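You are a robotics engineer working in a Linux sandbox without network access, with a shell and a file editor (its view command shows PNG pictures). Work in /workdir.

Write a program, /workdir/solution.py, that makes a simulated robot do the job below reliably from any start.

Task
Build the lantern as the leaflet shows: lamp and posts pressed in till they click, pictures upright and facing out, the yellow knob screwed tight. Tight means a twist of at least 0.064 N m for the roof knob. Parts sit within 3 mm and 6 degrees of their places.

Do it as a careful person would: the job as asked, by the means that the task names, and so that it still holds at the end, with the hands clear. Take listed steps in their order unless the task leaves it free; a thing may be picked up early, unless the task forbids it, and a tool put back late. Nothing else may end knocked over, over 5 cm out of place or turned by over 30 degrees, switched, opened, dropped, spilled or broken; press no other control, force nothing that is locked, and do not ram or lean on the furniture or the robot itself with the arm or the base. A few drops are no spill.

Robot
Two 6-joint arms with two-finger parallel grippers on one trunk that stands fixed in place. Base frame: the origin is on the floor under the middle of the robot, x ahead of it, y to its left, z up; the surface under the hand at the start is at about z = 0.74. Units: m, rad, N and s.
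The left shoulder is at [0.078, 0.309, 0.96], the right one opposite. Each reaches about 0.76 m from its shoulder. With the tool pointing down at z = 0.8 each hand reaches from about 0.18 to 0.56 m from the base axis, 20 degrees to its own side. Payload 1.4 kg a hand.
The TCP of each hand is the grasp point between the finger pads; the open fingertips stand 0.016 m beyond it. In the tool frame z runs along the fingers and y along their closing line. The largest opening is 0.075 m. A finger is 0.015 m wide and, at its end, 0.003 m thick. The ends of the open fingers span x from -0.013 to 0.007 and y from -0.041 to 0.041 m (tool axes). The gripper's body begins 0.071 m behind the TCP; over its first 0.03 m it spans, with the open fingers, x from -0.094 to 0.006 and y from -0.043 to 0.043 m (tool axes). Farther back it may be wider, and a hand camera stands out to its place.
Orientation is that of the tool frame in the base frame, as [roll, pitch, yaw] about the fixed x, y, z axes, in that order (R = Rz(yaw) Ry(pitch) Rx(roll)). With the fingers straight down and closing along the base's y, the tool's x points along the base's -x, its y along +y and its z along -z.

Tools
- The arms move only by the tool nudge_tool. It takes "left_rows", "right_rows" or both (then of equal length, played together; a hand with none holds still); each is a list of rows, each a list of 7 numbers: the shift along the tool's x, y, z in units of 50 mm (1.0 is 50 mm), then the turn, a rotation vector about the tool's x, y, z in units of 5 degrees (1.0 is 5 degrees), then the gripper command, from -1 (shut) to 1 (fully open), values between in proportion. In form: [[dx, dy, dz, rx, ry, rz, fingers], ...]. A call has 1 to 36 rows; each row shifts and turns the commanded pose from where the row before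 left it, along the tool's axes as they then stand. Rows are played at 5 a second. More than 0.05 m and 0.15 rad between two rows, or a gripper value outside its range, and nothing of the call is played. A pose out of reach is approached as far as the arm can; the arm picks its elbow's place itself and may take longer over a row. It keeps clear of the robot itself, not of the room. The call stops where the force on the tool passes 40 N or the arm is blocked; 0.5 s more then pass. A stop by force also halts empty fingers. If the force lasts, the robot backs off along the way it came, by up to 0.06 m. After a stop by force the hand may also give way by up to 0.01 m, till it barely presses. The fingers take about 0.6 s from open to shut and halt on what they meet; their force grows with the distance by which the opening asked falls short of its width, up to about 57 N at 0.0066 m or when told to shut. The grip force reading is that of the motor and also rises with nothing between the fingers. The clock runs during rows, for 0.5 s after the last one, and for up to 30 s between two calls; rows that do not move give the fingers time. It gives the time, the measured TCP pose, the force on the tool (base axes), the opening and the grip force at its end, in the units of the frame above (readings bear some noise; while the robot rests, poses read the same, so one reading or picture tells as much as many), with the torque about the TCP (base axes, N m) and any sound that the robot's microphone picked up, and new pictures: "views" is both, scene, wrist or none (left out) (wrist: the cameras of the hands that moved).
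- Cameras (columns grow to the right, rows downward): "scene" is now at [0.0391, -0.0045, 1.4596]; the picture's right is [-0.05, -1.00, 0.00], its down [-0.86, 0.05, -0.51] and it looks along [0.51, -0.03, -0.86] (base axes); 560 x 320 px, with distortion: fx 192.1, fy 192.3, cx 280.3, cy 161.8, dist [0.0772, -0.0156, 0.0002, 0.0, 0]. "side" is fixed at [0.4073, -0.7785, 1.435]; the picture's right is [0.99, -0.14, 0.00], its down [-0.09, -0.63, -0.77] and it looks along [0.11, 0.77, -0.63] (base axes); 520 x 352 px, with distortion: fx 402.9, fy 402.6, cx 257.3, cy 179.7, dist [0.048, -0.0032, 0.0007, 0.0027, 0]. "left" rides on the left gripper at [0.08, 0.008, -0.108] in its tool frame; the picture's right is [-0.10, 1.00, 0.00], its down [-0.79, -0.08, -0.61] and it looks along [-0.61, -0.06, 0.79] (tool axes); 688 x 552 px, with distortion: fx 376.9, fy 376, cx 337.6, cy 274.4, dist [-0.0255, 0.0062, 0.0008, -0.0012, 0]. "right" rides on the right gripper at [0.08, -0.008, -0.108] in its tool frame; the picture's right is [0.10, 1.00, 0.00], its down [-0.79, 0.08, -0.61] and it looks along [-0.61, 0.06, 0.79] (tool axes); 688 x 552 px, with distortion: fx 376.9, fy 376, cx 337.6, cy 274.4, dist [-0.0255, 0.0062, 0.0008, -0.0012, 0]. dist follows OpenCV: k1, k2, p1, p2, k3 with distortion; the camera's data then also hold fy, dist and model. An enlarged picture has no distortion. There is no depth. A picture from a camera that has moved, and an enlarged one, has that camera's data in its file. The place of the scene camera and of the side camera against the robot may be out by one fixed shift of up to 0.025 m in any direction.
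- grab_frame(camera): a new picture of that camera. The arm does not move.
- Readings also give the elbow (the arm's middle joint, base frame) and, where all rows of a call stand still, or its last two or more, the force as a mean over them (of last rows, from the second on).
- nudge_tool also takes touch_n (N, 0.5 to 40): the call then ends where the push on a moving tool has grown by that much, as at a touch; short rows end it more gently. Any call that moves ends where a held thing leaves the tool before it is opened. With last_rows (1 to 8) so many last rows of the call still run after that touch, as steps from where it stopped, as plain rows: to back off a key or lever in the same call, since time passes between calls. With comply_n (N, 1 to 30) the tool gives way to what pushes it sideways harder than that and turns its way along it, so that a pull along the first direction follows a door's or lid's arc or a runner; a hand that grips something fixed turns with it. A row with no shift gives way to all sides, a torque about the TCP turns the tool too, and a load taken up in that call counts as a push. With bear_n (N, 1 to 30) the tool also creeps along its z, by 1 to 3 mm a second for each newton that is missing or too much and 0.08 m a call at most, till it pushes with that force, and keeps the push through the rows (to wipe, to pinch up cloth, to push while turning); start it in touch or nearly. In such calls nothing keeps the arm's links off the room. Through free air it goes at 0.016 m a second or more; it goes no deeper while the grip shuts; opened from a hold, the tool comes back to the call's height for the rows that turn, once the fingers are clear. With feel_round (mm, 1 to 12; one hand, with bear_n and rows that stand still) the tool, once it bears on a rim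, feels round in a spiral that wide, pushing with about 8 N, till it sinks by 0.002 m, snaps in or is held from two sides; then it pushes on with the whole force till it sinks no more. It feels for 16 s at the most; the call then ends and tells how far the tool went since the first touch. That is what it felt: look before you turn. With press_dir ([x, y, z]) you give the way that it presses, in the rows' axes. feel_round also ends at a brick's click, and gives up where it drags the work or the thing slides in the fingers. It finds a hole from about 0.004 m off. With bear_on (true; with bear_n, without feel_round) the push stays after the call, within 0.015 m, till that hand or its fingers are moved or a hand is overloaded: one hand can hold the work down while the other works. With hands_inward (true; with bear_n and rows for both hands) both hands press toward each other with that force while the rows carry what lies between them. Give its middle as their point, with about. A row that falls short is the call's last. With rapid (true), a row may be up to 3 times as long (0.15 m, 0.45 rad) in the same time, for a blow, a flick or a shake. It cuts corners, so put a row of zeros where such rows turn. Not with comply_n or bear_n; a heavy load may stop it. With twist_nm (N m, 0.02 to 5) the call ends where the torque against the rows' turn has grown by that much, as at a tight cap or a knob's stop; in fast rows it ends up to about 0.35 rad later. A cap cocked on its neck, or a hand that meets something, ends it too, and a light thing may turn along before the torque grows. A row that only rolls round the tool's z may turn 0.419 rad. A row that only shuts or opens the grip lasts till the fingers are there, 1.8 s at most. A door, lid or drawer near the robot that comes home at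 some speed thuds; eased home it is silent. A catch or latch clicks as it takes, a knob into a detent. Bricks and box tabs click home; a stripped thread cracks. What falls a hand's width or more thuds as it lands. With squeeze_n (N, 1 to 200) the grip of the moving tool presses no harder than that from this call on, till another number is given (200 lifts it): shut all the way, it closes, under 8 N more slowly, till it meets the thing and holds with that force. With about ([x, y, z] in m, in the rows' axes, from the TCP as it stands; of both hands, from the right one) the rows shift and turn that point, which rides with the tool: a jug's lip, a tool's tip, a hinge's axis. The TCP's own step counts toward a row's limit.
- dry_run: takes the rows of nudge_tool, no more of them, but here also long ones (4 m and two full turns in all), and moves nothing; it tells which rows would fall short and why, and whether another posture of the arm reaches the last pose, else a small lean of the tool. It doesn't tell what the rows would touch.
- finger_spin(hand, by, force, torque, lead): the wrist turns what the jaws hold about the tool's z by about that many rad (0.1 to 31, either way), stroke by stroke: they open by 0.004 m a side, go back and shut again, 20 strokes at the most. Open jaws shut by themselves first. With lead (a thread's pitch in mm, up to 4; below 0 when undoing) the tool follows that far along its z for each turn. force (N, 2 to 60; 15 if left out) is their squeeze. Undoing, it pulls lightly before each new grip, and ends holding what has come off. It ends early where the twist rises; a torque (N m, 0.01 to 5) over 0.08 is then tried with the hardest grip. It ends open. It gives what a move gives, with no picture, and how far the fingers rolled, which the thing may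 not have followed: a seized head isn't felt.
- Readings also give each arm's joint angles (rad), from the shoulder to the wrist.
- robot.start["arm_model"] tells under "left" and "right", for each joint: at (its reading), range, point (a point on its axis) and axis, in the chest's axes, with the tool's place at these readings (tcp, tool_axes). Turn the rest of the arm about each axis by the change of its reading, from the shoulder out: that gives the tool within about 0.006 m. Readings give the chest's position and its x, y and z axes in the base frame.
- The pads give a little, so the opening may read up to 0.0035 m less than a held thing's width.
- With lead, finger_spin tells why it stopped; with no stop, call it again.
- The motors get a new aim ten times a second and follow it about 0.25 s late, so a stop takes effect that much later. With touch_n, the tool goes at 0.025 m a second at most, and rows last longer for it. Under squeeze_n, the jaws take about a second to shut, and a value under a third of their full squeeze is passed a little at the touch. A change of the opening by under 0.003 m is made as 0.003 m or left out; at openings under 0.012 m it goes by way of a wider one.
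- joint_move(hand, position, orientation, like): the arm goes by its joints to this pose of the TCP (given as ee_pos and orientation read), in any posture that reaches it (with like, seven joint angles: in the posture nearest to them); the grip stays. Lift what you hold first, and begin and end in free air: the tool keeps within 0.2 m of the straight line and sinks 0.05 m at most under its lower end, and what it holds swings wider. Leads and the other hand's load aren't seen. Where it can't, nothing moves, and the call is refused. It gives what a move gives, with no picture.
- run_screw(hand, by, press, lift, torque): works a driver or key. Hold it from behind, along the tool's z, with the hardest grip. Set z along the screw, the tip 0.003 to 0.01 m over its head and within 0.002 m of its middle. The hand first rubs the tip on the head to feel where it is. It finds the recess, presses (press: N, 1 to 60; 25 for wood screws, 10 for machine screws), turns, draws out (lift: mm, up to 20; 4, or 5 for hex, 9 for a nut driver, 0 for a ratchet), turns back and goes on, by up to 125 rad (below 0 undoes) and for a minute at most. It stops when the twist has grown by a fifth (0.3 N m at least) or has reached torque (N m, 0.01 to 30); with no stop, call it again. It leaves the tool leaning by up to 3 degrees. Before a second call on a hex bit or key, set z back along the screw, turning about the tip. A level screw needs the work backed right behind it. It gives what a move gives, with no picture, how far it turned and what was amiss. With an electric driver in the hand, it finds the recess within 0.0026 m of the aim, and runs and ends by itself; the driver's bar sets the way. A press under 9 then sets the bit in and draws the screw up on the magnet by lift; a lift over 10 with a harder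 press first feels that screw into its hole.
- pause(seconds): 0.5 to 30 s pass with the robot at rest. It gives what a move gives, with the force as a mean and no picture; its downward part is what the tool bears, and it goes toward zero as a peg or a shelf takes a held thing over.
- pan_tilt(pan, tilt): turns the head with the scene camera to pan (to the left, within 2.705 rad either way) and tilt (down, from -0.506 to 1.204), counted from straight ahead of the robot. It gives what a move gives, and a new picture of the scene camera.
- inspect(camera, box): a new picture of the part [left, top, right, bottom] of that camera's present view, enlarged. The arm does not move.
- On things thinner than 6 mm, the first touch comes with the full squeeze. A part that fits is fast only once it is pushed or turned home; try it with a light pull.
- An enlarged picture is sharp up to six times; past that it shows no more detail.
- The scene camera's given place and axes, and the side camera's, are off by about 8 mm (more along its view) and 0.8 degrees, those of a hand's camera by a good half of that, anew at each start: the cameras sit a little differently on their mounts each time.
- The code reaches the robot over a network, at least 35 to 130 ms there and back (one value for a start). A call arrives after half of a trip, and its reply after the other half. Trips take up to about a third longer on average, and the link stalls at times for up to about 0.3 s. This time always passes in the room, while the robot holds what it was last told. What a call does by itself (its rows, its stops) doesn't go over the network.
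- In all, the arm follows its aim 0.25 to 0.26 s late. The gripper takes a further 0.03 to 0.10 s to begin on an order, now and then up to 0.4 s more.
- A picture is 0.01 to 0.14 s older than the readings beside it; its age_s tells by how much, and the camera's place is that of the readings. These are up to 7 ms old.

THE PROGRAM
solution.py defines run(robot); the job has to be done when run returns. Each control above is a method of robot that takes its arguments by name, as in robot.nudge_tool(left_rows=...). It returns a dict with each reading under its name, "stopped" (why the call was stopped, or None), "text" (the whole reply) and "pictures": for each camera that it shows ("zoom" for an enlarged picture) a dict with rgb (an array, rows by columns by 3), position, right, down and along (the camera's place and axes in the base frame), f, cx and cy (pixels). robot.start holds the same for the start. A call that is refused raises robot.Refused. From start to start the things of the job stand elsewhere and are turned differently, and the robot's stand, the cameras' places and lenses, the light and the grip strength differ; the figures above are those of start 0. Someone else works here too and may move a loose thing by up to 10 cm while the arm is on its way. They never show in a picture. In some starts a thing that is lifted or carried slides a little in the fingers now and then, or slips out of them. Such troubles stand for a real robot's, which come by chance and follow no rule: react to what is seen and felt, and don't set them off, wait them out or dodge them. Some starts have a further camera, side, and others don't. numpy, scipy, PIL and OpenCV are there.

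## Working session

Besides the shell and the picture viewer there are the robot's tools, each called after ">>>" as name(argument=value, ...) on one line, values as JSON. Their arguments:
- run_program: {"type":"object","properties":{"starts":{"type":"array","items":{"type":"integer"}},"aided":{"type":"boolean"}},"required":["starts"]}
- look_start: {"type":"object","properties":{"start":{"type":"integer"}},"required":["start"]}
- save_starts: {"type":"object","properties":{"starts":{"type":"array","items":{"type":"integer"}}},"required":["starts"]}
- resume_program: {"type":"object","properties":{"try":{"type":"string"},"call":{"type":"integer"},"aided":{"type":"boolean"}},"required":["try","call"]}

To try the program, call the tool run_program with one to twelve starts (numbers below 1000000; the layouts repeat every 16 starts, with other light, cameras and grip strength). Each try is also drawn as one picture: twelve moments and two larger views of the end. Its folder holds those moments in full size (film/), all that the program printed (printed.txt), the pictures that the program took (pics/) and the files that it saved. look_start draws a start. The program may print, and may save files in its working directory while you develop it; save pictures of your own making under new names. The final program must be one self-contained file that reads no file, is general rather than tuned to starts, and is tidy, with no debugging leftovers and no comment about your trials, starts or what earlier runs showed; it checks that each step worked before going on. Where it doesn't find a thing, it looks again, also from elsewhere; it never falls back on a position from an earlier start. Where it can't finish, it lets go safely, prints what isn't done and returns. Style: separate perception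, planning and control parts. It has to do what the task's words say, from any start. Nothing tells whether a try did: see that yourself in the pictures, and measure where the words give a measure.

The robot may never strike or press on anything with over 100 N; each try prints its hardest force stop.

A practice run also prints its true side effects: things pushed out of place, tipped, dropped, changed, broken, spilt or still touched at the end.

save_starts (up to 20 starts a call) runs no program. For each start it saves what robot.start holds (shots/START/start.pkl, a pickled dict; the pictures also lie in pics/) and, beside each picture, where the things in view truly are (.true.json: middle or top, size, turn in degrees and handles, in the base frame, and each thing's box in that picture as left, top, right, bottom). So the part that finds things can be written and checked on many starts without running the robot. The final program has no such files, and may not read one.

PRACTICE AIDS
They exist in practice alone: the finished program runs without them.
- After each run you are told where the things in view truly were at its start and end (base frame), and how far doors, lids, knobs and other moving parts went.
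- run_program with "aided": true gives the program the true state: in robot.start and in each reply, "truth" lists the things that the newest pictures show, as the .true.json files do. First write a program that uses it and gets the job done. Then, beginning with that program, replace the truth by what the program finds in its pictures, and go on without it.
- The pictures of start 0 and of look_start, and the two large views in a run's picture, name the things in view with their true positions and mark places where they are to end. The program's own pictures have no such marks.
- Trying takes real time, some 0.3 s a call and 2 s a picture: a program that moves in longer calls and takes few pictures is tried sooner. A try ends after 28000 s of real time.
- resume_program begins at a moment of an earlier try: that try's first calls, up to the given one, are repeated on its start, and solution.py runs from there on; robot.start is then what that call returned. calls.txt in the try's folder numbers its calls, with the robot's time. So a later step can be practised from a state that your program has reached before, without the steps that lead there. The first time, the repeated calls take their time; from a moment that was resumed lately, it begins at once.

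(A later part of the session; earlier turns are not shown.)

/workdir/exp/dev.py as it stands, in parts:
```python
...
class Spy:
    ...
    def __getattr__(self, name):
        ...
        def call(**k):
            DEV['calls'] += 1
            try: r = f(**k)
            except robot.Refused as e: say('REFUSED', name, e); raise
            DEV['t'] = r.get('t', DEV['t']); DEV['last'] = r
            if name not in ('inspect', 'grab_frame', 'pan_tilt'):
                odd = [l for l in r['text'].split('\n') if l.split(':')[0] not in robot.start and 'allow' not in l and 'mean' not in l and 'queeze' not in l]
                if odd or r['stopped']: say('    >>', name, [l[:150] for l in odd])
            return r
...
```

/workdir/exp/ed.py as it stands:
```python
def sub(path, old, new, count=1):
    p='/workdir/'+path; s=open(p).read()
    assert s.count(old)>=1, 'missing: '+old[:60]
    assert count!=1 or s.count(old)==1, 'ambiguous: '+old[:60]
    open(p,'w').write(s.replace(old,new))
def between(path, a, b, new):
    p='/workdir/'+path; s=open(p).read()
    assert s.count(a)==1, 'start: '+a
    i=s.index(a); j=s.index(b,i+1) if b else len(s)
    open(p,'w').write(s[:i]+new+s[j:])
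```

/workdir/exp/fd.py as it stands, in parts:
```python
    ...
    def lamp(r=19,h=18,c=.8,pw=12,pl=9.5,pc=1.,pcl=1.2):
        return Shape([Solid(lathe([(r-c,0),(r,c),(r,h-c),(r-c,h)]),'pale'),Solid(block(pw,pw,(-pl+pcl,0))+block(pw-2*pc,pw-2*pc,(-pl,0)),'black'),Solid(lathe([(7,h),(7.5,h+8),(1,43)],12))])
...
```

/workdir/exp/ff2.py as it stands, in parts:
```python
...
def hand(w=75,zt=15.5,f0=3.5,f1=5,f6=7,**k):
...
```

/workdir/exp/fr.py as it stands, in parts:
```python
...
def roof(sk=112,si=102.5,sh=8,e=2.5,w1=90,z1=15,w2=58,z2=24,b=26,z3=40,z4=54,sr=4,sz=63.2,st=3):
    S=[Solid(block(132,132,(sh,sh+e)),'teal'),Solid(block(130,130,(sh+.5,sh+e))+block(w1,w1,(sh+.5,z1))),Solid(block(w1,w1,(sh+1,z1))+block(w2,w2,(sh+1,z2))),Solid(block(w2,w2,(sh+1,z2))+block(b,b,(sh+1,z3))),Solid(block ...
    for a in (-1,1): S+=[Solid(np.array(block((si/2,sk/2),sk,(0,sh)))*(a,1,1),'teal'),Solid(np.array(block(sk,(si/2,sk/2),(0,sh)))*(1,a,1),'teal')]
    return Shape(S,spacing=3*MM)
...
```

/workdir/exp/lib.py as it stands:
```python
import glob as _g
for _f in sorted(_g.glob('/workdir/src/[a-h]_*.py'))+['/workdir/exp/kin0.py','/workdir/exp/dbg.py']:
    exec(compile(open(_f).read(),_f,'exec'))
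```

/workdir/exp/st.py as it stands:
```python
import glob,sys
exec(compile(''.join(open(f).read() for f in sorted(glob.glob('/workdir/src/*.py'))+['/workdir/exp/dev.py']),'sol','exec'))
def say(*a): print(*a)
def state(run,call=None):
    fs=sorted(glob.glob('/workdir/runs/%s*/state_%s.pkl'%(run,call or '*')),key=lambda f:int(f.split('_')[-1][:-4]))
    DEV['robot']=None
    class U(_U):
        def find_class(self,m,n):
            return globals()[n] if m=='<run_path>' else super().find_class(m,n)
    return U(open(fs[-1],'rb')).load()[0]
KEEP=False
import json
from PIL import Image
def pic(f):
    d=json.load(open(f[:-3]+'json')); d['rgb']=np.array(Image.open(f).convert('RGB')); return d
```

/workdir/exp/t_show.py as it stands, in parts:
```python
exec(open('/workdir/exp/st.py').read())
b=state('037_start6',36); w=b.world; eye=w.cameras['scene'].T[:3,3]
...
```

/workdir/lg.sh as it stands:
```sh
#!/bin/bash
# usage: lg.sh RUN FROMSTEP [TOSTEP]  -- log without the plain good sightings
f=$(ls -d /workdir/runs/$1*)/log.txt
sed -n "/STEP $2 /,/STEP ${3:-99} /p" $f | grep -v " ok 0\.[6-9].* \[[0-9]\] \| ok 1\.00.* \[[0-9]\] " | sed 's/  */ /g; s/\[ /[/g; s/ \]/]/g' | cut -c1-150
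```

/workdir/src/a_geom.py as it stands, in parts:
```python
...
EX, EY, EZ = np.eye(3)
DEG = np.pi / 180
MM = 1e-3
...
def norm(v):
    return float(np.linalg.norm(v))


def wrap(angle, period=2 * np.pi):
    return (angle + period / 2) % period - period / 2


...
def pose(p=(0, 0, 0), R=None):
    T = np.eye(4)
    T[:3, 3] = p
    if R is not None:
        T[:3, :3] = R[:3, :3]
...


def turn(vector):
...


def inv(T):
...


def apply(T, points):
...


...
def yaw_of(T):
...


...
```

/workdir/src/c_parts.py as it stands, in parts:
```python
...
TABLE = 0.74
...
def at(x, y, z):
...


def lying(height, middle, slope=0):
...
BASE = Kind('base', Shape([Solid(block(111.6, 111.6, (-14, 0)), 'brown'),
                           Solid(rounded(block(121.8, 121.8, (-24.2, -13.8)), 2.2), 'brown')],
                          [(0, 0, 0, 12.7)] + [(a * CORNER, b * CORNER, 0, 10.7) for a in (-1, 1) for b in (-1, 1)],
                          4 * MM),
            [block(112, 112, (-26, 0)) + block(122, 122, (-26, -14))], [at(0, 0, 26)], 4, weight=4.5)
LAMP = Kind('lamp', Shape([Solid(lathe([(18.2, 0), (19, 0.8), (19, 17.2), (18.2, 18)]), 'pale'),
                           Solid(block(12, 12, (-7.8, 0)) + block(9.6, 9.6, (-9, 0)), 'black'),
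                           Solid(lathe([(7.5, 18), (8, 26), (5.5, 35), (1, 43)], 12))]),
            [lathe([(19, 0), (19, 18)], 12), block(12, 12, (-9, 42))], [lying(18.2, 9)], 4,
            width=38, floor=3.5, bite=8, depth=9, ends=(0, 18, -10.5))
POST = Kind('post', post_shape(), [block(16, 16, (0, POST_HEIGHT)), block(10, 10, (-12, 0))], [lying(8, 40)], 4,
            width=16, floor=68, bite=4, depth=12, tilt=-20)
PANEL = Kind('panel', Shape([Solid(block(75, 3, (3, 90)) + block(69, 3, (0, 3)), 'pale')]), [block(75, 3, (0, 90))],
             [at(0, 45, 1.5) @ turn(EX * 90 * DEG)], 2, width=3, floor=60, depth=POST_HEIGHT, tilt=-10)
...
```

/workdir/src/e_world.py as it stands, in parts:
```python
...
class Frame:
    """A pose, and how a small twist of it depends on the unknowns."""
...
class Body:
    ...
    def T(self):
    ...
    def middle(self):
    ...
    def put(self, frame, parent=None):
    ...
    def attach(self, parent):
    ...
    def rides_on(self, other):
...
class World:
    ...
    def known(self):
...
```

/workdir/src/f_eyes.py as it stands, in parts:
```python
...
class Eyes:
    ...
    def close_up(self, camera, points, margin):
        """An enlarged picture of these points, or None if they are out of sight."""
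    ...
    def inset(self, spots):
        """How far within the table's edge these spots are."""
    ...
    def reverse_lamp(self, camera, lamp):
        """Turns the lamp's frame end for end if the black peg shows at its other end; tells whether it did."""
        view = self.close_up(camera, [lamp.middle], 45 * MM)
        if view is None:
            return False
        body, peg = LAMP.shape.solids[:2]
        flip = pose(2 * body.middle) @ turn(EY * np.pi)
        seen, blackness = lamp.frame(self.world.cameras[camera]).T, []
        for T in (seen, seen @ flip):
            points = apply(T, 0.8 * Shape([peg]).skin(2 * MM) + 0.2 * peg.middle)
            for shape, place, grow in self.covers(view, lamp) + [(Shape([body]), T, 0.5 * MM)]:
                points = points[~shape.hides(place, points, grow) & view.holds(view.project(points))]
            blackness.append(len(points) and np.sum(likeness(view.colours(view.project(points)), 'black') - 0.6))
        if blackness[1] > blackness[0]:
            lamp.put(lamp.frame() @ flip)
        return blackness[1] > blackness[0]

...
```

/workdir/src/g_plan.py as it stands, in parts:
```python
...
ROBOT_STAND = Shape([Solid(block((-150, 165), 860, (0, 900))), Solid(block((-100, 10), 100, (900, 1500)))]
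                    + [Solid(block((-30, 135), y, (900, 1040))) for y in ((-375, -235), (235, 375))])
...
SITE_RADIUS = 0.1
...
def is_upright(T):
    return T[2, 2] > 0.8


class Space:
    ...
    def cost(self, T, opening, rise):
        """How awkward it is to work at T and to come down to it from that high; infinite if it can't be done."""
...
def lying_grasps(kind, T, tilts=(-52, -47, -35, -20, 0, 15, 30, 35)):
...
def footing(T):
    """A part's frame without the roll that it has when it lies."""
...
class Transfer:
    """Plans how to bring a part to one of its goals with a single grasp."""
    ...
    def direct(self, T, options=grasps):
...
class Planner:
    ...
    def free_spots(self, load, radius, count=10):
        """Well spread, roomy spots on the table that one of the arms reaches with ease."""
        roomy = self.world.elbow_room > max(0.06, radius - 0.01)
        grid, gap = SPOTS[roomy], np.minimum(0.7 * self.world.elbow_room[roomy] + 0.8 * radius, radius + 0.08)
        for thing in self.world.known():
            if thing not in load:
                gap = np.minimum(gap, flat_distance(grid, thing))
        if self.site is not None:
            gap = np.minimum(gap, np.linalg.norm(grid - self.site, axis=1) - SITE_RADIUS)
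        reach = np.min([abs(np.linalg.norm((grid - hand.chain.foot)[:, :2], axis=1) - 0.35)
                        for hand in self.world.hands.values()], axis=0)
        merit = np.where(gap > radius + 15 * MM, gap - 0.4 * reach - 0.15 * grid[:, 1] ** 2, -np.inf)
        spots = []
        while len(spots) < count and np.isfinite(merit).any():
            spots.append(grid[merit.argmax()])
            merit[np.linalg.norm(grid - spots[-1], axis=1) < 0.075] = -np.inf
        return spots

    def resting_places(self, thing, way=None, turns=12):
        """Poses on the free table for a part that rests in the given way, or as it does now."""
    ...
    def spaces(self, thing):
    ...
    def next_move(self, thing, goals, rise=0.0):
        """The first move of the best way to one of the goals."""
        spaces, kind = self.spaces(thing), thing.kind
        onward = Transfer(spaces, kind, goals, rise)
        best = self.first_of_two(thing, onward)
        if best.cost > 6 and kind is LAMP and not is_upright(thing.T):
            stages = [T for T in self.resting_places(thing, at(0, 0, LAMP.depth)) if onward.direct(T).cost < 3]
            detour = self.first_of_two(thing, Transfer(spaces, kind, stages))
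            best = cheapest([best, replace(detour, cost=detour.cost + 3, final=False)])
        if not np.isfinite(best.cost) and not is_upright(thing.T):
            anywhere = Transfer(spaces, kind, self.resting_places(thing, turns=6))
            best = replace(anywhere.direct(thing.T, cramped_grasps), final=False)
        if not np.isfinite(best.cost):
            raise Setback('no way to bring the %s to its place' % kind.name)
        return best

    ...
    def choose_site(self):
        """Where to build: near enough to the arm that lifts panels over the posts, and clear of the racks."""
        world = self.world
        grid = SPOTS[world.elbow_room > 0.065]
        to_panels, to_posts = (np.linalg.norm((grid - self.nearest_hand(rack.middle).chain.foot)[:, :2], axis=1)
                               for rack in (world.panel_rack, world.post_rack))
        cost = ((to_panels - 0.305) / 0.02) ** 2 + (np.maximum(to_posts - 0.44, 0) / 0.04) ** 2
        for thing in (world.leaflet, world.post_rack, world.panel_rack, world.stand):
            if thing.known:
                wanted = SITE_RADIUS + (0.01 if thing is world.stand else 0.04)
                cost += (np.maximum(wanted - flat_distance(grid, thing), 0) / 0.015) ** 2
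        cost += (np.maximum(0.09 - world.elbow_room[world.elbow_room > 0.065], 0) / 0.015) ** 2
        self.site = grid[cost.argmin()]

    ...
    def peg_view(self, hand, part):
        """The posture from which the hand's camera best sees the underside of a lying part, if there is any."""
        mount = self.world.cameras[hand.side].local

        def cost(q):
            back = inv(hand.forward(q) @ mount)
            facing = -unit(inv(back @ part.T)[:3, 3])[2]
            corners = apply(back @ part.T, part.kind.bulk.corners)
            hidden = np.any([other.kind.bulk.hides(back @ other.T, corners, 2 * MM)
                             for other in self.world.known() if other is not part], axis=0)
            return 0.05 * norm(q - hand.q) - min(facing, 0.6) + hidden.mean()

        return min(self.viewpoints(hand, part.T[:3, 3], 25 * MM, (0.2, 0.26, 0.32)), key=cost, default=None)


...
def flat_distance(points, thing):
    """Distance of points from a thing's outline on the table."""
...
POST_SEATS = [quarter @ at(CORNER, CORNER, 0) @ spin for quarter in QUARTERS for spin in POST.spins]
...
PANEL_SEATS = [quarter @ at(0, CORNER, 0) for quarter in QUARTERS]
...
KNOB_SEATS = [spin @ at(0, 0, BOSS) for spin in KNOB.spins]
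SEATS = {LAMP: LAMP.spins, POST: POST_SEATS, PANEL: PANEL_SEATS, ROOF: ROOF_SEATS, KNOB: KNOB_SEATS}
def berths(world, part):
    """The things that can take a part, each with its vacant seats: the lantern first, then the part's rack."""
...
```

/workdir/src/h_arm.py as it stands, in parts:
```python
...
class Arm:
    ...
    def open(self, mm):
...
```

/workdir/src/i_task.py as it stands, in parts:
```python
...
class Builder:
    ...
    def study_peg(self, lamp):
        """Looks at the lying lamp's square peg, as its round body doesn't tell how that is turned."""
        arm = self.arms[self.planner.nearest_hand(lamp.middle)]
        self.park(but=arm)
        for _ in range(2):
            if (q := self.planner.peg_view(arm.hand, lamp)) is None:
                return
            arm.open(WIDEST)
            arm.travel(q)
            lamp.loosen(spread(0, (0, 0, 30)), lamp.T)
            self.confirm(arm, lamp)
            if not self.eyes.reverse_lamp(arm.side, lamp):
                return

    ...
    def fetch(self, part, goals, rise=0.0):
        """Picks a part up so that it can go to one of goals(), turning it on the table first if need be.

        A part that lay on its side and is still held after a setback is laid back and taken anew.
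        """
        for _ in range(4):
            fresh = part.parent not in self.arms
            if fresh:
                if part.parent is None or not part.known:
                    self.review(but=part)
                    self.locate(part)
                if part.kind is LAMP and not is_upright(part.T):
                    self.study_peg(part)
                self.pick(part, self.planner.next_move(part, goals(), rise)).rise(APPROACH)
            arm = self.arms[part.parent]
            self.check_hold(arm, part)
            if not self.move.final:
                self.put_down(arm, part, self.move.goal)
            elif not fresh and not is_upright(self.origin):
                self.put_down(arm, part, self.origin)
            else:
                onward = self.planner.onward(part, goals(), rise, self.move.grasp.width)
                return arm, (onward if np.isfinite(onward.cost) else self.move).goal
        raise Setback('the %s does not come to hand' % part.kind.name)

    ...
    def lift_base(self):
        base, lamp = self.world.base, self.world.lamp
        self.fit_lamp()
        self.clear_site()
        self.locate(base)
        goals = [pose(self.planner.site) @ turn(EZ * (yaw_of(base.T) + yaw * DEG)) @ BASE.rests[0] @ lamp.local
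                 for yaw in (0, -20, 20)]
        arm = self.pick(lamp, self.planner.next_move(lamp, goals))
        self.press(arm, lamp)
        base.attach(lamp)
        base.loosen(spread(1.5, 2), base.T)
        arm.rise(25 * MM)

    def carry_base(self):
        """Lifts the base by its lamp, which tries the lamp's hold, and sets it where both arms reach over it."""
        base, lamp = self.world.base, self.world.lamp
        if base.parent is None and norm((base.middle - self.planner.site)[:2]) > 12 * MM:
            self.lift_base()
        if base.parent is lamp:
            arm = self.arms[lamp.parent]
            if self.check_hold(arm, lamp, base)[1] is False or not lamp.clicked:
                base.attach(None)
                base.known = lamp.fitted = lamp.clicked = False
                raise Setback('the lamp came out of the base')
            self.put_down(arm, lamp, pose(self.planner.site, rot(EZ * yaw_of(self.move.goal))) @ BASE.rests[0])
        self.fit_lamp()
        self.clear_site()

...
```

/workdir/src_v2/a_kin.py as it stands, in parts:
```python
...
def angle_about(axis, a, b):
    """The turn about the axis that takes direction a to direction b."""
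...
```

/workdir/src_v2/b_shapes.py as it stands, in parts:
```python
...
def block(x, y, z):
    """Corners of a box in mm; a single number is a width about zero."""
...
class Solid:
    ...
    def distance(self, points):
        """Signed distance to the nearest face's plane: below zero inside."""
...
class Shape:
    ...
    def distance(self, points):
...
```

View /workdir/pics/m.png

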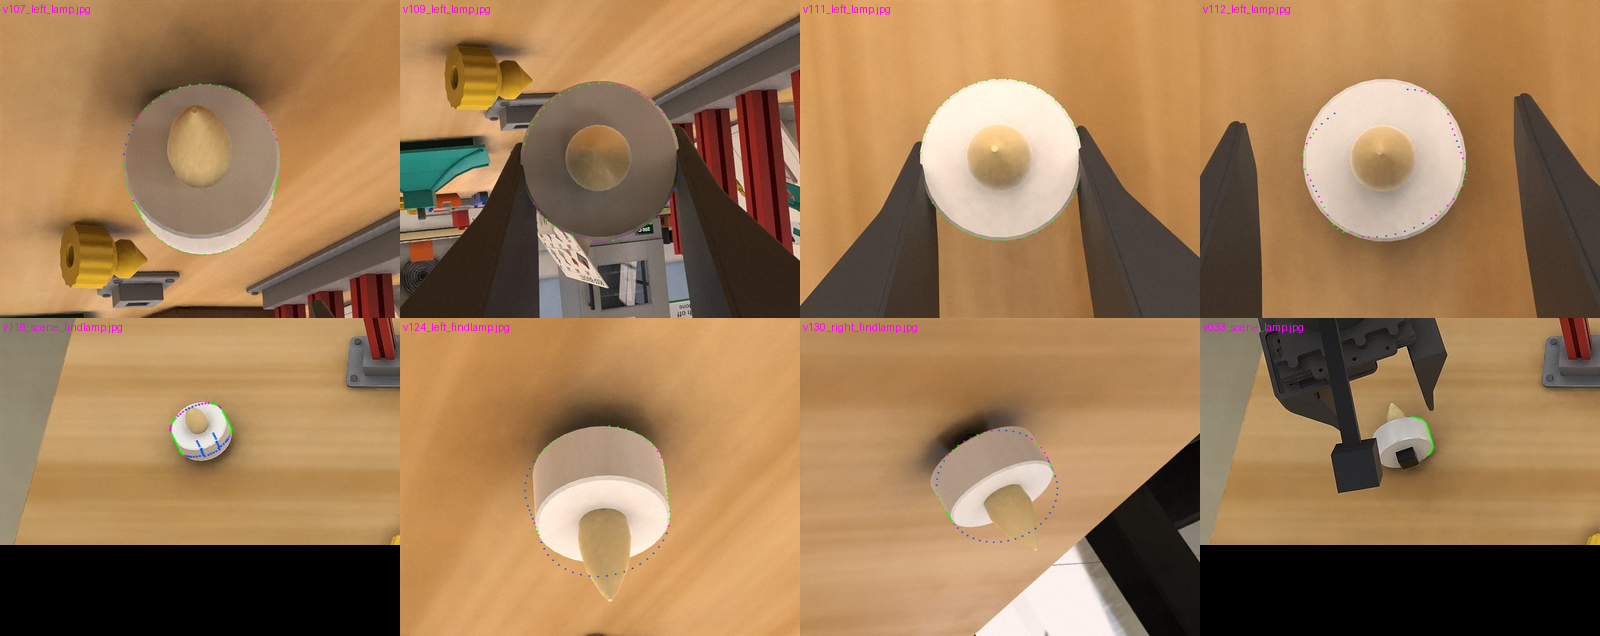

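```bash
cd /workdir && sed -i "s/and 'queeze' not in l\]/and 'queeze' not in l and 'stops so far' not in l]/" exp/dev.py; grep -B12 -A22 "left the tool" runs/039_start31/log.txt | cut -c1-170 | head -50; cat exp/t_site.py exp/t_noway.py; for d in runs/039_*; do echo $d $(./lg.sh $(basename $d) 3 5 | grep "closed\|STEP" | sed 's/\[[0-9]*\]//; s/real.*//' | tr -d '\n'); done
```

```text
[462]     v235 scene base ok 1.00/75 [1] [-0.5  0.6 -0.2] [-0.   0.  -0.2]
[463]     v236 scene base ok 1.00/78 [0] [-0.   0.  -0.1] [-0.   0.2 -0.1]
[464]     v237 scene knob ok 0.92/147 [1] [-0.   0.1 -0.1] [-0.2  0.1  0.3]
[465]     v238 scene roof NOT SEEN 0.00/0 [] [0. 0. 0.] [0. 0. 0.]
[465]   PLAN roof from [ 331.7 -521.   772.6] right w26 c=0.3 tilt -20 yaw -80 -> [280.4 -88.3 850.1]  0.1s
[469]     v239 right roof ok 0.98/198 [1] [ 0.3 -0.6  0.4] [-0.1 -0.   0.1]
[470]     settle [1.2] [ 0.9 -0.6  2.8] [-0.3 -0.   0.6]
[472]     settle [0.4] [-0.4 -0.3 -0.1] [-0.2  0.   0.2]
[473]     v240 right roof ok 0.97/228 [1] [ 0.2 -0.6 -0.2] [ 0. -0.  0.]
[475]   closed 25.4 
[477]     v241 right roof ok 0.97/217 [0] [-0.   0.3 -0.1] [ 0.  -0.1  0. ]
[477]   hold w 25.4 [ 0.2 -0.1  0.  -0.1  0.  -0. ] [True]
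[478]     >> nudge_tool ['heard: thud', 'stopped in row 16 (right hand): the held thing left the tool; the commanded pose is now the measured one']
[479]   SETBACK the right arm was stopped: stopped in row 16 (right hand): the held thing left t
[485]     v242 find scene roof 1.00/228 [ 375.7 -427.1  771.9] yaw 15 tilt 1
[486]     v243 scene base ok 0.99/112 [1] [-0.   0.1  0.1] [-0.4 -0.1 -0. ]
[487]     v244 scene base ok 1.00/110 [1] [-0.   0.1  0.1] [-0.3 -0.1 -0. ]
[488]     v245 scene knob ok 0.93/154 [0] [ 0.  -0.  -0.1] [-0.2  0.   0.1]
[489]     v246 scene roof ok 1.00/223 [3] [ 0.2 -0.2 -0.4] [0.4 0.1 0. ]
[489]   PLAN roof from [ 375.6 -426.8  772.6] right w26 c=0.3 tilt -20 yaw -75 -> [280.5 -88.3 850.1]  0.1s
[492]     v247 right roof ok 0.98/197 [13] [-0.8  1.3 -0.1] [-0.5 -0.1 -0.1]
[494]     settle [1.5 0.8] [-0.1  0.8 -0. ] [0.6 0.1 0.5]
[498]     settle [2.4 1.7 0.9] [0.6 0.7 0.9] [ 0.1 -0.2 -0.1]
[499]     v248 right roof ok 0.94/216 [2] [-0.2 -0.3 -0.2] [-0.2 -0.1  0. ]
[501]   closed 25.4 
[503]     v249 right roof ok 0.95/208 [0] [-0.2 -0.2 -0. ] [-0.1  0.2  0. ]
[503]   hold w 25.4 [-0.1 -0.1  0.   0.2 -0.1 -0.1] [True]
[505]     v250 right roof ok 0.98/211 [0] [ 0.  0. -0.] [-0. -0. -0.]
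[505]     v251 right base NOT SEEN 0.00/0 [] [0. 0. 0.] [0. 0. 0.]
[506]     v252 scene base ok 0.97/120 [1] [ 0.1 -0.   0. ] [-0.3 -0.1 -0.1]
[506]     v253 scene roof ok 1.00/99 [1] [ 0.1 -0.3  0.3] [ 0.3 -0.3  0.1]
[506]   watch [ 2.7  2.4 22.5  0.5 -0.4 -0.4] aside 3.1
[508]     settle [0.4 0.4] [ 0.2 -0.3  1.3] [-0.4 -0.5  0. ]
[509]     v254 right roof ok 0.98/214 [0] [ 0.  0. -0.] [-0.  0. -0.]
[509]     v255 right base NOT SEEN 0.00/0 [] [0. 0. 0.] [0. 0. 0.]
__name__='x'
exec(open('/workdir/exp/tw.py').read())
import sys
for k in map(int,sys.argv[1:]):
  for yaw in (0,22,45,67):
    w,pl=truth_world(k); w.knob.known=w.roof.known=False
    pl.choose_site(); bearing=np.arctan2(*(pl.site-w.hands['right'].chain.foot)[1::-1])
    w.base.put(Frame(pose(pl.site)@turn(EZ*(bearing+yaw*DEG))@BASE.rests[0])); w.lamp.put(Frame(np.eye(4)),w.base)
    out=[]; t=time.time()
    for parts,seats,turns in ((w.posts,post_seats(),QUARTERS),(w.panels,panel_seats(),[np.eye(4)])):
        parts=list(parts)
        if parts[0].kind is PANEL: parts.sort(key=lambda p:p.middle[0])
        for p,seat in zip(parts,seats):
            try: m=pl.next_move(p,[w.base.T@seat@q for q in turns],p.kind.depth*MM); g=m.grasp.tool
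            except Setback: out.append('NONE'); continue
            out.append('%s%.1f/%.0f'%(m.hand.side[0],m.cost,angle_about(g[:3,1],-EZ,g[:3,2])/DEG)); p.put(Frame(seat),w.base)
    print(k,yaw,pl.site,' '.join(out),'%.1fs'%(time.time()-t))
__name__='x'
exec(open('/workdir/exp/tw.py').read())
for k,n in ((14,'lamp'),):
    w,pl=truth_world(k); th=getattr(w,n)
    print(k,n,th.middle,th.T[:3,2],'leaflet',w.leaflet.T[:3,3],yaw_of(w.leaflet.T)/DEG)
    h=w.hands['left']; sp=Space(w,h,[th]); out=[]
    for g in grasps(th.kind,th.T):
        T=g.tool
        q=h.inverse(T); q2=h.inverse(raised(T,APPROACH))
        if q is not None and sp.room(q)>0: print('w%d %d:(%.2f %.2f|%s)'%(g.width,angle_about(T[:3,1],-EZ,T[:3,2])/DEG,sp.room(q),sp.room(q2),'%.1f %.1f'%(sp.slack(q,g.width+14),sp.slack(q,g.width+7))))
runs/039_start16 STEP 3 the lamp closed 36.7 closed 37.1 STEP 4 the base closed 37.1 STEP 5 post 1
runs/039_start18 STEP 3 the lamp closed 17.1 closed 36.5 closed 37.1 STEP 4 the base closed 35.4 STEP 5 post 1
runs/039_start20 STEP 3 the lamp closed 36.9 closed 36.7 closed 36.9 STEP 4 the base closed 25.0 closed 36.9 STEP 5 post 1
runs/039_start22 STEP 3 the lamp closed 36.7 closed 35.2 STEP 4 the base closed 25.3 closed 24.9 closed 37.0 STEP 5 post 1
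runs/039_start24 STEP 3 the lamp closed 36.5 closed 36.5 closed 36.5 STEP 4 the base closed 36.5 STEP 5 post 1
runs/039_start25 STEP 3 the lamp closed 17.0 closed 36.4 closed 36.7 STEP 4 the base closed 25.4 closed 36.6 STEP 5 post 1
runs/039_start26 STEP 3 the lamp closed 36.5 closed 35.1 STEP 4 the base closed 35.1 STEP 5 post 1
runs/039_start27 STEP 3 the lamp closed 36.6 closed 36.9 closed 35.1 STEP 4 the base closed 24.6 closed 35.4 STEP 5 post 1
runs/039_start28 STEP 3 the lamp closed 37.1 closed 36.8 closed 37.1 closed 36.8 closed 36.5 closed 37.1 closed 37.1 closed 37.1 closed 36.5
runs/039_start29 STEP 3 the lamp closed 37.0 closed 37.0 closed 37.0 closed 35.3 STEP 4 the base closed 35.3 STEP 5 post 1
runs/039_start30 STEP 3 the lamp closed 17.3 closed 37.1 closed 35.2 STEP 4 the base closed 25.4 closed 35.2 STEP 5 post 1
runs/039_start31 STEP 3 the lamp closed 37.0 closed 36.6 closed 37.0 STEP 4 the base closed 25.4 closed 37.0 STEP 5 post 1
```

```bash
cd /workdir && cat exp/tw.py; cat > exp/t27.py <<'EOF'
exec(open('/workdir/exp/st.py').read())
import os
np.set_printoptions(precision=1)
for d in sorted(glob.glob('/workdir/runs/039_*')):
    run=os.path.basename(d)
    calls={int(l.split()[2]):int(l[1:l.index(']')]) for l in open(d+'/log.txt') if 'STEP' in l}
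    for step,name in ((5,'posts'),(9,'panels')):
        if step not in calls: continue
        b=state(run,calls[step]); w=b.world; M=[]
        for p in getattr(w,name):
            seats=SEATS[p.kind]; n=len(seats)//4
            M.append([Transfer(b.planner.spaces(p),p.kind,[w.base.T@s for s in seats[k*n:k*n+n]],p.kind.depth*MM).direct(p.T) for k in range(4)])
        print(run,name,(w.base.middle[:2]/MM).round(),' | '.join(' '.join('%s%.1f'%(m.hand.side[0] if m.hand else '',m.cost) for m in r) for r in M))
EOF
python exp/t27.py
```

```text
exec(open('/workdir/exp/lib.py').read())
LEAF={0:(.73,-.1,-72),3:(.73,-.14,-97),5:(.70,.03,-90),6:(.69,.04,-88),7:(.7,.03,-90),10:(.7,-.15,-88),11:(.69,-.25,-80)}
def truth_world(k):
    s=pickle.load(open(f'/workdir/shots/{k}/start.pkl','rb')); w=World(s); th={}
    for f in glob.glob(f'/workdir/shots/{k}/pics/*.true.json'):
        for t in json.load(open(f))['things']: th[t['name'],tuple(t['centre'])]=t
    g=lambda n:[t for (m,_),t in th.items() if m==n]
    def put(b,c,yaw,way=None): b.put(Frame(pose([c[0],c[1],TABLE],rot(EZ*yaw*DEG))@(b.kind.rests[0] if way is None else way))); b.known=True
    for b,n in ((w.base,'lantern base'),(w.roof,'lantern roof')): t=g(n)[0]; put(b,t['centre'],t['yaw'])
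    t=g('candle lamp')[0]; put(w.lamp,t['centre'],t['yaw'],lying(18.2,17))
    t=g('roof knob')[0]; put(w.knob,t['centre'],t['yaw'],lying(12.3,17))
    L=g('leaflet'); c=(*L[0]['centre'][:2],L[0]['yaw']) if L else LEAF[k]; put(w.leaflet,c,c[2]+90,at(-96,0,0))
    for rack,parts,n in ((w.post_rack,w.posts,'corner post'),(w.panel_rack,w.panels,'picture panel')):
        C=np.array([t['centre'] for t in g(n)]); 
        if len(C)<4: print('only',len(C),n)
        put(rack,(C.min(0)+C.max(0))/2,0)
        for p,sl in zip(parts,rack.kind.slots): p.put(Frame(sl),rack); p.known=True
    put(w.stand,w.post_rack.T[:2,3]+(-.1,-.06),0)
    for side,h in w.hands.items():
        w.cameras[side]=Body(w.belief,inv(read_pose(s,side))@View(side,s['pictures'][side]).pose,spread(1,1),h)
        h.errors[0,3]=-.04; h.arrive(h.inverse(parking(h)),np.zeros(6),.075)
    w.elbow_room=np.min([SPOTS[...,0]-.22,.43-SPOTS[...,1],SPOTS[...,1]+.6],axis=0); return w,Planner(w)
def show(m,w=None):
    if m.hand is None: return 'none'
    g=m.grasp.tool; return '%s w%.0f c=%.1f tilt %.0f yaw %.0f -> %s %.0f %s'%(m.hand.side,m.grasp.width,m.cost,angle_about(g[:3,1],-EZ,g[:3,2])/DEG,np.arctan2(-g[0,1],g[1,1])/DEG,m.goal[:3,3],yaw_of(m.goal)/DEG,'' if m.final else 'STAGE')
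if __name__=='__main__':
  for k in map(int,__import__('sys').argv[1:]):
    w,pl=truth_world(k)
    for th,goals in ((w.lamp,lambda:[w.base.T@q for q in QUARTERS]),(w.knob,lambda:pl.resting_places(w.knob,np.eye(4)))):
        if th is w.knob:
            for p in w.posts+w.panels+[w.roof]: p.known=False
        for i in range(4):
            t=time.time()
            try: m=pl.next_move(th,goals())
            except Setback as e: print(k,e); break
            print(k,th.kind.name,show(m),'%.1fs'%(time.time()-t)); th.put(Frame(m.goal))
            if m.final: break
039_start16 posts [310. -98.] l0.7 l0.7 l0.7 l0.9 | l0.6 l0.5 l0.6 l0.8 | l0.5 l0.4 l0.5 l0.8 | l0.5 l0.4 l0.5 l0.8
039_start16 panels [310. -99.] r0.8 r0.7 r0.5 r0.5 | r0.6 r0.5 r0.5 r0.6 | r1.5 r1.5 r1.3 r1.1 | r1.0 r0.9 r1.0 r1.0
039_start18 posts [299. -99.] l0.4 l0.4 l0.4 l0.7 | l0.4 l0.3 l0.4 l0.7 | l0.4 l0.3 l0.4 l0.7 | l0.4 l0.3 l0.4 l0.7
039_start18 panels [299. -99.] r0.6 r0.5 r0.6 r0.6 | r0.6 r0.5 r0.9 r0.9 | r0.7 r0.6 r0.7 r0.7 | r0.7 r0.6 r0.8 r0.8
039_start20 posts [ 300. -100.] l0.5 l0.4 l0.5 l0.7 | l0.5 l0.4 l0.4 l0.7 | l0.4 l0.4 l0.4 l0.6 | l0.4 l0.4 l0.4 l0.6
039_start20 panels [ 300. -100.] r0.7 r0.5 r0.5 r0.5 | r0.6 r0.5 r0.6 r0.6 | r0.7 r0.6 r0.6 r0.5 | r0.7 r0.5 r0.7 r0.6
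039_start22 posts [ 307. -100.] l0.7 l0.6 l0.7 l0.7 | l0.5 l0.5 l0.6 l0.7 | l0.5 l0.4 l0.5 l0.7 | l0.4 l0.4 l0.5 l0.7
039_start22 panels [ 307. -101.] r0.6 r0.6 r0.5 r0.6 | r0.5 r0.5 r0.6 r0.7 | r1.1 r1.1 r1.1 r1.1 | r1.3 r1.2 r1.4 r1.5
039_start24 posts [259. -68.] l0.3 l1.0 l0.6 l0.4 | l0.3 l1.0 l0.6 l0.4 | l0.3 l1.0 l0.6 l0.4 | l0.3 l1.0 l0.6 l0.4
039_start24 panels [259. -68.] r0.5 r1.3 r0.5 r0.6 | r0.5 r1.2 r0.7 r0.8 | r0.6 r1.3 r0.6 r0.6 | r0.6 r1.3 r0.7 r0.8
039_start25 posts [269. -83.] l0.3 l0.4 l0.5 l0.5 | l0.3 l0.3 l0.5 l0.4 | l0.3 l0.3 l0.5 l0.4 | l0.3 l0.3 l0.5 l0.4
039_start25 panels [270. -83.] r0.6 r0.6 r0.6 r0.6 | r0.6 r0.6 r0.9 r0.9 | r0.7 r0.7 r0.7 r0.7 | r0.7 r0.7 r0.9 r0.9
039_start26 posts [301. -99.] l0.5 l0.5 l0.6 l0.7 | l0.4 l0.4 l0.5 l0.7 | l0.4 l0.4 l0.5 l0.7 | l0.4 l0.4 l0.5 l0.6
039_start26 panels [300. -99.] r0.6 r0.6 r0.5 r0.6 | r0.5 r0.5 r0.6 r0.6 | r0.7 r0.7 r0.7 r0.8 | r0.8 r0.8 r0.8 r0.9
039_start27 posts [221. -39.] r1.2 inf r0.8 r0.4 | l1.2 inf l0.6 r0.5 | l1.2 inf l0.5 l0.4 | l1.1 inf l0.4 l0.4
039_start29 posts [288. -98.] l0.5 l0.4 l0.5 l0.8 | l0.4 l0.4 l0.5 l0.8 | l0.4 l0.4 l0.5 l0.8 | l0.4 l0.3 l0.4 l0.8
039_start29 panels [288. -99.] r0.6 r0.6 r0.5 r0.5 | r0.6 r0.5 r0.6 r0.5 | r0.7 r0.6 r0.6 r0.5 | r0.6 r0.5 r0.6 r0.5
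039_start30 posts [271. -81.] l0.4 l0.4 l0.4 l0.5 | l0.3 l0.4 l0.4 l0.5 | l0.3 l0.4 l0.4 l0.5 | l0.3 l0.4 l0.4 l0.5
039_start30 panels [271. -81.] r0.5 r0.5 r0.6 r0.6 | r0.5 r0.5 r1.3 r1.4 | r0.6 r0.6 r0.6 r0.6 | r0.6 r0.7 r1.0 r1.0
039_start31 posts [278. -88.] l0.4 l0.3 l0.7 l0.8 | l0.4 l0.3 l0.7 l0.8 | l0.4 l0.3 l0.7 l0.8 | l0.4 l0.3 l0.6 l0.8
039_start31 panels [280. -89.] r0.6 r0.5 r0.6 r0.5 | r0.6 r0.5 r0.7 r0.8 | r0.6 r0.5 r0.6 r0.5 | r0.7 r0.5 r0.8 r0.7
```

```bash
cd /workdir && cat > /tmp/e.py <<'EOF'
exec(open('/workdir/exp/ed.py').read())
sub('src/c_parts.py','''block(12, 12, (-9, 42))], [lying(18.2, 9)], 4,
''','''block(12, 12, (-9, 42))],
            [lying(18.2, 9), at(0, 0, 9), lying(17.8, 9, -56), lying(20.3, 9, 35)], 4,
''')
sub('src/g_plan.py','return T[2, 2] > 0.8','return T[2, 2] > 0.75')
sub('src/g_plan.py','        if self.site is not None:\n','        if self.world.lamp not in load:\n')
sub('src/g_plan.py','at(0, 0, LAMP.depth))','LAMP.rests[1])')
between('src/g_plan.py','        cost = ((to_panels - 0.305)','        cost += (np.maximum(0.09','''        cost = ((to_panels - 0.305) / 0.02) ** 2 + (np.maximum(to_posts - 0.44, 0) / 0.04) ** 2
        cost += (np.maximum(0.11 - ROBOT_STAND.distance(grid), 0) / 0.015) ** 2
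        for thing in (world.leaflet, world.post_rack, world.panel_rack, world.stand):
            if thing.known:
                wanted = 0.09 if thing is world.stand else 0.14
                cost += (np.maximum(wanted - flat_distance(grid, thing), 0) / 0.015) ** 2
''')
sub('src/i_task.py','''        goals = [pose(self.planner.site) @ turn(EZ * (yaw_of(base.T) + yaw * DEG)) @ BASE.rests[0] @ lamp.local
                 for yaw in (0, -20, 20)]
''','''        goals = [pose(self.planner.site) @ spin @ BASE.rests[0] @ lamp.local for spin in BASE.spins]
''')
sub('src/i_task.py','''        if base.parent is None and norm((base.middle - self.planner.site)[:2]) > 12 * MM:
''','''        astray = norm((base.middle - self.planner.site)[:2]) + 0.04 * abs(wrap(yaw_of(base.T), np.pi / 2))
        if base.parent is None and astray > 15 * MM:
''')
sub('src/i_task.py',"if part.kind is LAMP and not is_upright(part.T):","if part.kind is LAMP and part.parent is None:")
sub('src/i_task.py',"Looks at the lying lamp's","Looks at the loose lamp's")
sub('src/g_plan.py',"the underside of a lying part","the underside of a part")
sub('src/f_eyes.py','''        view = self.close_up(camera, [lamp.middle], 45 * MM)
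        if view is None:
''','''        view = abs(lamp.T[2, 2]) < 0.2 and self.close_up(camera, [lamp.middle], 45 * MM)
        if not view:
''')
sub('src/f_eyes.py',"Turns the lamp's frame end for end if the black peg shows at its other end; tells whether it did.","Turns a lying lamp's frame end for end if the black peg shows at its other end; tells whether it did.")
EOF
python /tmp/e.py; cat > exp/plan_mc.py <<'EOF'
exec(open('/workdir/exp/st.py').read())
import os,multiprocessing as mp
def say(*a): pass
def calls_of(d): return {int(l.split()[2]):int(l[1:l.index(']')]) for l in open(d+'/log.txt') if 'STEP' in l}
def jog(b,th,rng,far=0.1):
    w=b.world; T0=th.T.copy()
    for _ in range(200):
        d=rng.uniform(-far,far,2)
        if norm(d)>far: continue
        m=apply(T0,th.kind.shape.middle); T=pose(m+[*d,0])@turn(EZ*rng.uniform(-3.14,3.14))@pose(-m)@T0
        pts=apply(T,th.kind.skin)
        if b.eyes.inset(pts).min()>0.01 and all(flat_distance(pts,o).min()>0.012 for o in w.known() if o is not th and not o.rides_on(th)):
            th.put(Frame(T)); return
def chain(b,th,goals,rise=0):
    out=[]
    for i in range(5):
        try: m=b.planner.next_move(th,goals(),rise)
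        except Setback: return out+['NOWAY']
        out.append('%s%.1f%s'%(m.hand.side[0],m.cost,'^' if not m.final and is_upright(m.goal) else '')); th.put(Frame(m.goal))
        if m.final: return out
    return out+['LOOP']
def job(a):
    d,seed=a; run=os.path.basename(d); c=calls_of(d)
    if 3 not in c: return
    b=state(run,c[3]); w=b.world; pl=b.planner; rng=np.random.default_rng(seed+hash(int(run.split('start')[1])))
    if seed:
        jog(b,w.lamp,rng); jog(b,w.knob,rng)
        if seed%2==0: jog(b,w.base,rng); jog(b,w.roof,rng)
    pl.choose_site(); P=lambda t:'(%d,%d)'%tuple(t.middle[:2]/MM)
    o=[run,seed,'site(%d,%d)'%tuple(pl.site[:2]/MM),'lamp'+P(w.lamp)+P(w.base)]
    o+=chain(b,w.lamp,lambda:[w.base.T@s for s in LAMP.spins],9*MM); w.lamp.put(Frame(np.eye(4)),w.base)
    for p in (w.roof,w.knob):
        if flat_distance(pl.site,p)<SITE_RADIUS: o+=['shift',p.kind.name+P(p)]+chain(b,p,lambda:pl.resting_places(p))
    try:
        m=pl.next_move(w.lamp,[pose(pl.site)@s@BASE.rests[0] for s in BASE.spins]); o+=['base %s%.1f'%(m.hand.side[0],m.cost)]
    except Setback: o+=['base NOWAY']
    w.base.put(Frame(pose(pl.site+[*rng.normal(0,.004,2),0])@turn(EZ*rng.normal(0,.05))@BASE.rests[0]))
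    for parts in (w.posts,sorted(w.panels,key=lambda p:p.middle[0]),[w.roof]):
        cs=[]
        for p in parts:
            tg,seats=berths(w,p)[0]; cs+=chain(b,p,lambda:[tg.T@s for s in seats],p.kind.depth*MM); p.attach(w.base)
        o+=[p.kind.name,max(cs,key=lambda s:float(s[1:].strip('^')) if s[0] in 'lr' else 99)]
    o+=['knob'+P(w.knob)]+chain(b,w.knob,lambda:pl.resting_places(w.knob,np.eye(4)))+chain(b,w.knob,lambda:[w.roof.T@s for s in KNOB_SEATS],11*MM)
    return ' '.join(map(str,o))
if __name__=='__main__':
    ds=sorted(sum((glob.glob('/workdir/runs/'+g) for g in sys.argv[1].split(',')),[]))
    with mp.Pool(os.cpu_count()) as p:
        for r in p.imap(job,[(d,s) for s in eval(sys.argv[2]) for d in ds]):
            if r: print(r,flush=True)
EOF
nproc; export OMP_NUM_THREADS=1 OPENBLAS_NUM_THREADS=1; time python exp/plan_mc.py '039_*,037_start17,037_start19,037_start5,037_start7' '[0]'
```

```text
2
037_start17 0 site(290,-90) lamp(410,341)(384,-2) l2.1 l1.2 shift roof(314,-197) r0.3 base r0.8 post l0.5 panel r0.9 roof r0.3 knob(539,165) l2.3 l0.8 l2.0
037_start19 0 site(280,-90) lamp(493,-96)(363,247) r2.5 l1.4 shift roof(315,-218) r0.3 base l0.9 post l0.5 panel r0.5 roof r0.3 knob(569,200) l0.8 l2.2
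037_start5 0 site(280,-90) lamp(325,327)(451,-20) l1.3 base r1.0 post l0.5 panel r0.8 roof r0.5 knob(559,217) l2.3 l0.7 r1.3
037_start7 0 site(280,-90) lamp(482,384)(415,-2) l2.2 l1.3 shift roof(331,-240) r0.3 base r0.9 post l0.5 panel r0.8 roof r0.3 knob(528,81) l1.0 l2.2
039_start16 0 site(310,-100) lamp(372,147)(387,-92) l1.3 base r0.7 post l0.7 panel r1.1 roof r0.3 knob(607,270) l0.8 l2.9
039_start18 0 site(300,-100) lamp(500,31)(357,-31) l3.2 l1.4 base r0.7 post l0.6 panel r0.9 roof r0.4 knob(600,255) l2.2 l0.8 r1.4
039_start20 0 site(300,-100) lamp(380,309)(467,-51) l2.3 l1.3 shift knob(284,-72) r0.5 base r1.1 post l0.6 panel r0.6 roof r0.4 knob(349,-490) r0.8 r1.2
039_start22 0 site(310,-100) lamp(358,312)(493,-47) l0.3 l0.3 l0.3 l0.3 l0.3 LOOP shift roof(364,-308) r0.3 shift knob(334,-110) r0.5 base r1.2 post l0.7 panel r1.3 roof r0.3 knob(390,-290) r1.8 r0.8 r2.9
039_start24 0 site(280,-90) lamp(474,33)(322,-20) l2.9 l1.3 shift roof(294,-241) r0.4 base r1.1 post l0.5 panel r0.7 roof r0.3 knob(472,-61) r2.8 r0.8 r1.2
039_start25 0 site(280,-90) lamp(578,383)(308,44) l3.8 l2.0 shift roof(317,-207) r0.3 base r0.8 post l0.5 panel r0.7 roof r0.3 knob(573,311) l2.3 l0.7 r1.6
039_start26 0 site(300,-100) lamp(555,10)(371,-108) r1.5 base r0.8 post l0.7 panel r0.8 roof r0.3 knob(399,225) l1.9 l0.8 l2.9^ r1.3
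039_start27 0 site(260,-70) lamp(261,-208)(465,-210) r2.4 r1.3 shift knob(263,-63) r0.6 base r0.8 post l0.8 panel r1.4 roof r0.3 knob(290,-270) r1.7 r1.2
039_start28 0 site(260,-70) lamp(502,199)(461,-228) l0.4 l0.3 l0.3 l0.3 l0.3 LOOP base r0.7 post l0.8 panel NOWAY roof r0.4 knob(326,65) l2.8 l1.6
039_start29 0 site(290,-100) lamp(246,-190)(375,-77) l2.5 l1.3 base r0.8 post l0.5 panel r0.6 roof r0.4 knob(297,110) l1.8 l0.7 l2.3
039_start30 0 site(280,-90) lamp(521,275)(311,12) l2.2 l2.9 r1.7 shift roof(307,-230) r0.3 base r0.7 post l0.5 panel r1.0 roof r0.3 knob(242,136) r0.8 r1.2
039_start31 0 site(280,-90) lamp(350,337)(481,-10) l2.1 l1.3 shift roof(293,-233) r0.3 base r1.0 post l0.5 panel r0.7 roof r0.3 knob(575,225) l2.3 l0.7 r1.4
real	1m25.622s
user	2m43.945s
sys	0m0.107s
```

```bash
cd /workdir && cat > exp/t28.py <<'EOF'
exec(open('/workdir/exp/st.py').read())
for run,call in (('039_start28',35),('039_start22',None)):
    d='/workdir/runs/'+run
    call={int(l.split()[2]):int(l[1:l.index(']')]) for l in open(d+'/log.txt') if 'STEP' in l}[3]
    b=state(run,call); w=b.world; pl=b.planner; pl.choose_site()
    print(run,[tuple((s[:2]/MM).round().astype(int).tolist()) for s in pl.free_spots([w.lamp],0.033)], 'base yaw',yaw_of(w.base.T)/DEG)
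    for roof in (True,False):
      w.roof.known=roof
      for sp in pl.spaces(w.lamp):
        for g in lying_grasps(LAMP,w.lamp.T):
            if g.width<30: continue
            hold=inv(g.tool)@footing(w.lamp.T); o=[]
            for yaw in range(0,360,15):
                tool=pose(w.base.T[:3,3])@turn(EZ*yaw*DEG)@inv(hold)
                if tool[2,2]<-0.45:
                    c=sp.cost(tool,48,30*MM)
                    if c<9: o.append('%d:%.1f'%(np.arctan2(tool[1,2],tool[0,2])/DEG,c))
            if o: print(roof,sp.hand.side,'tilt %.0f'%(angle_about(g.tool[:3,1],-EZ,g.tool[:3,2])/DEG),*o)
b=state('039_start28',35); w=b.world; pl=b.planner
for site,yaw in product(((260,-70),(260,-50),(250,-60),(270,-80),(280,-100),(270,-120)),(0,-20,20,45)):
    b=state('039_start28',35); w=b.world; pl=b.planner; w.lamp.put(Frame(np.eye(4)),w.base); w.base.put(Frame(pose([site[0]*MM,site[1]*MM,TABLE])@turn(EZ*yaw*DEG)@BASE.rests[0]))
    o=[]
    for k,p in enumerate(w.posts):
        o.append(Transfer(pl.spaces(p),POST,[w.base.T@s for s in POST_SEATS[4*k:4*k+4]],12*MM).direct(w.posts[k].T).cost); p.put(Frame(POST_SEATS[4*k]),w.base)
    p=w.panels[0]
    o+=[Transfer(pl.spaces(p),PANEL,[w.base.T@s],92*MM).direct(p.T).cost for s in PANEL_SEATS]
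    print(site,yaw,np.array(o),'gap to stand %.0f'%(flat_distance(apply(w.base.T,BASE.skin),w.stand).min()/MM))
EOF
python exp/t28.py
```

```text
039_start28 [(400, 230), (330, 200), (260, -20), (480, 240), (310, -540), (380, 140), (310, -460), (260, -100), (260, -600), (240, 60)] base yaw -13.033088801046723
True left tilt 35 -59:0.8 -45:0.9 -30:1.4
True right tilt 35 44:1.2 59:0.7 -59:0.7 -45:0.7 -30:1.2
True right tilt -52 -75:1.0 -59:0.7 -45:1.1
False left tilt 35 -59:0.8 -45:0.9 -30:0.9 -14:1.5
False right tilt 35 0:0.8 14:0.8 29:0.7 44:0.7 59:0.7 -59:0.7 -45:0.7 -30:0.7 -14:0.7
False right tilt -52 -75:1.0 -59:0.7 -45:1.1
False right tilt -47 -45:1.4
039_start22 [(400, 250), (400, 330), (320, 70), (390, 410), (310, -10), (350, -500), (460, 380), (390, -170), (320, 150), (330, 280)] base yaw 8.353592621791098
True left tilt 35 0:0.7 -45:0.7 -30:0.7 -14:0.7
True left tilt -52 29:1.0
True left tilt -47 29:1.3
True right tilt 35 0:0.7 45:0.7 59:0.7 75:0.7 -45:0.8 -30:0.7 -14:0.7
True right tilt -52 -45:0.7 -30:0.9
True right tilt -47 -45:1.0 -30:1.2
False left tilt 35 0:0.7 -45:0.7 -30:0.7 -14:0.7
False left tilt -52 29:1.0
False left tilt -47 29:1.3
False right tilt 35 0:0.7 45:0.7 59:0.7 75:0.7 -45:0.8 -30:0.7 -14:0.7
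False right tilt -52 -45:0.7 -30:0.9
False right tilt -47 -45:1.0 -30:1.2
(260, -70) 0 [0.4 1.  0.9 0.4 2.  inf 0.5 0.5] gap to stand 20
(260, -70) -20 [0.4 0.6 1.  0.5 0.9 inf 0.5 0.5] gap to stand 3
(260, -70) 20 [0.4 1.  0.7 0.4 2.  inf 0.5 0.5] gap to stand 9
(260, -70) 45 [0.4 1.1 0.5 0.4 1.9 0.7 0.5 0.6] gap to stand -6
(260, -50) 0 [0.4 1.  0.9 0.4 2.  inf 0.5 0.5] gap to stand 20
(260, -50) -20 [0.4 0.6 1.  0.4 0.8 inf 0.5 0.5] gap to stand 5
(260, -50) 20 [0.4 1.1 0.6 0.4 2.  inf 0.5 0.6] gap to stand 5
(260, -50) 45 [0.4 1.1 0.5 0.4 2.  0.7 0.5 0.6] gap to stand -6
(250, -60) 0 [0.4 1.  0.9 0.4 2.  inf 0.5 0.5] gap to stand 30
(250, -60) -20 [0.4 0.6 3.6 0.4 0.9 inf 0.5 0.5] gap to stand 13
(250, -60) 20 [0.4 1.4 0.7 0.4 2.  inf 0.5 0.5] gap to stand 15
(250, -60) 45 [0.5 inf 0.5 0.4 2.7 1.8 0.5 0.6] gap to stand 4
(270, -80) 0 [0.4 0.6 0.5 0.5 2.  1.9 0.5 0.5] gap to stand 10
(270, -80) -20 [0.4 0.5 0.7 0.5 1.2 1.9 0.5 0.5] gap to stand -7
(270, -80) 20 [0.4 0.8 0.7 0.4 2.  1.7 0.5 0.6] gap to stand 5
(270, -80) 45 [0.5 0.9 0.6 0.4 1.9 0.6 0.5 0.6] gap to stand -6
(280, -100) 0 [0.4 0.5 0.5 0.6 2.  1.9 0.5 0.5] gap to stand -0
(280, -100) -20 [0.4 0.6 0.5 0.7 1.6 1.9 0.5 0.5] gap to stand -16
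(280, -100) 20 [0.4 0.6 0.5 0.5 1.9 1.3 0.5 0.6] gap to stand 3
(280, -100) 45 [0.5 0.7 0.9 0.4 1.9 0.6 0.5 0.6] gap to stand -2
(270, -120) 0 [0.4 0.6 0.6 0.7 1.9 1.9 0.5 0.5] gap to stand 10
(270, -120) -20 [0.4 0.6 0.7 0.7 1.7 1.9 0.5 0.5] gap to stand 2
(270, -120) 20 [0.4 0.8 0.8 0.6 1.9 1.2 0.5 0.5] gap to stand 16
(270, -120) 45 [0.5 0.9 1.1 0.5 1.9 0.6 0.5 0.6] gap to stand 13
```

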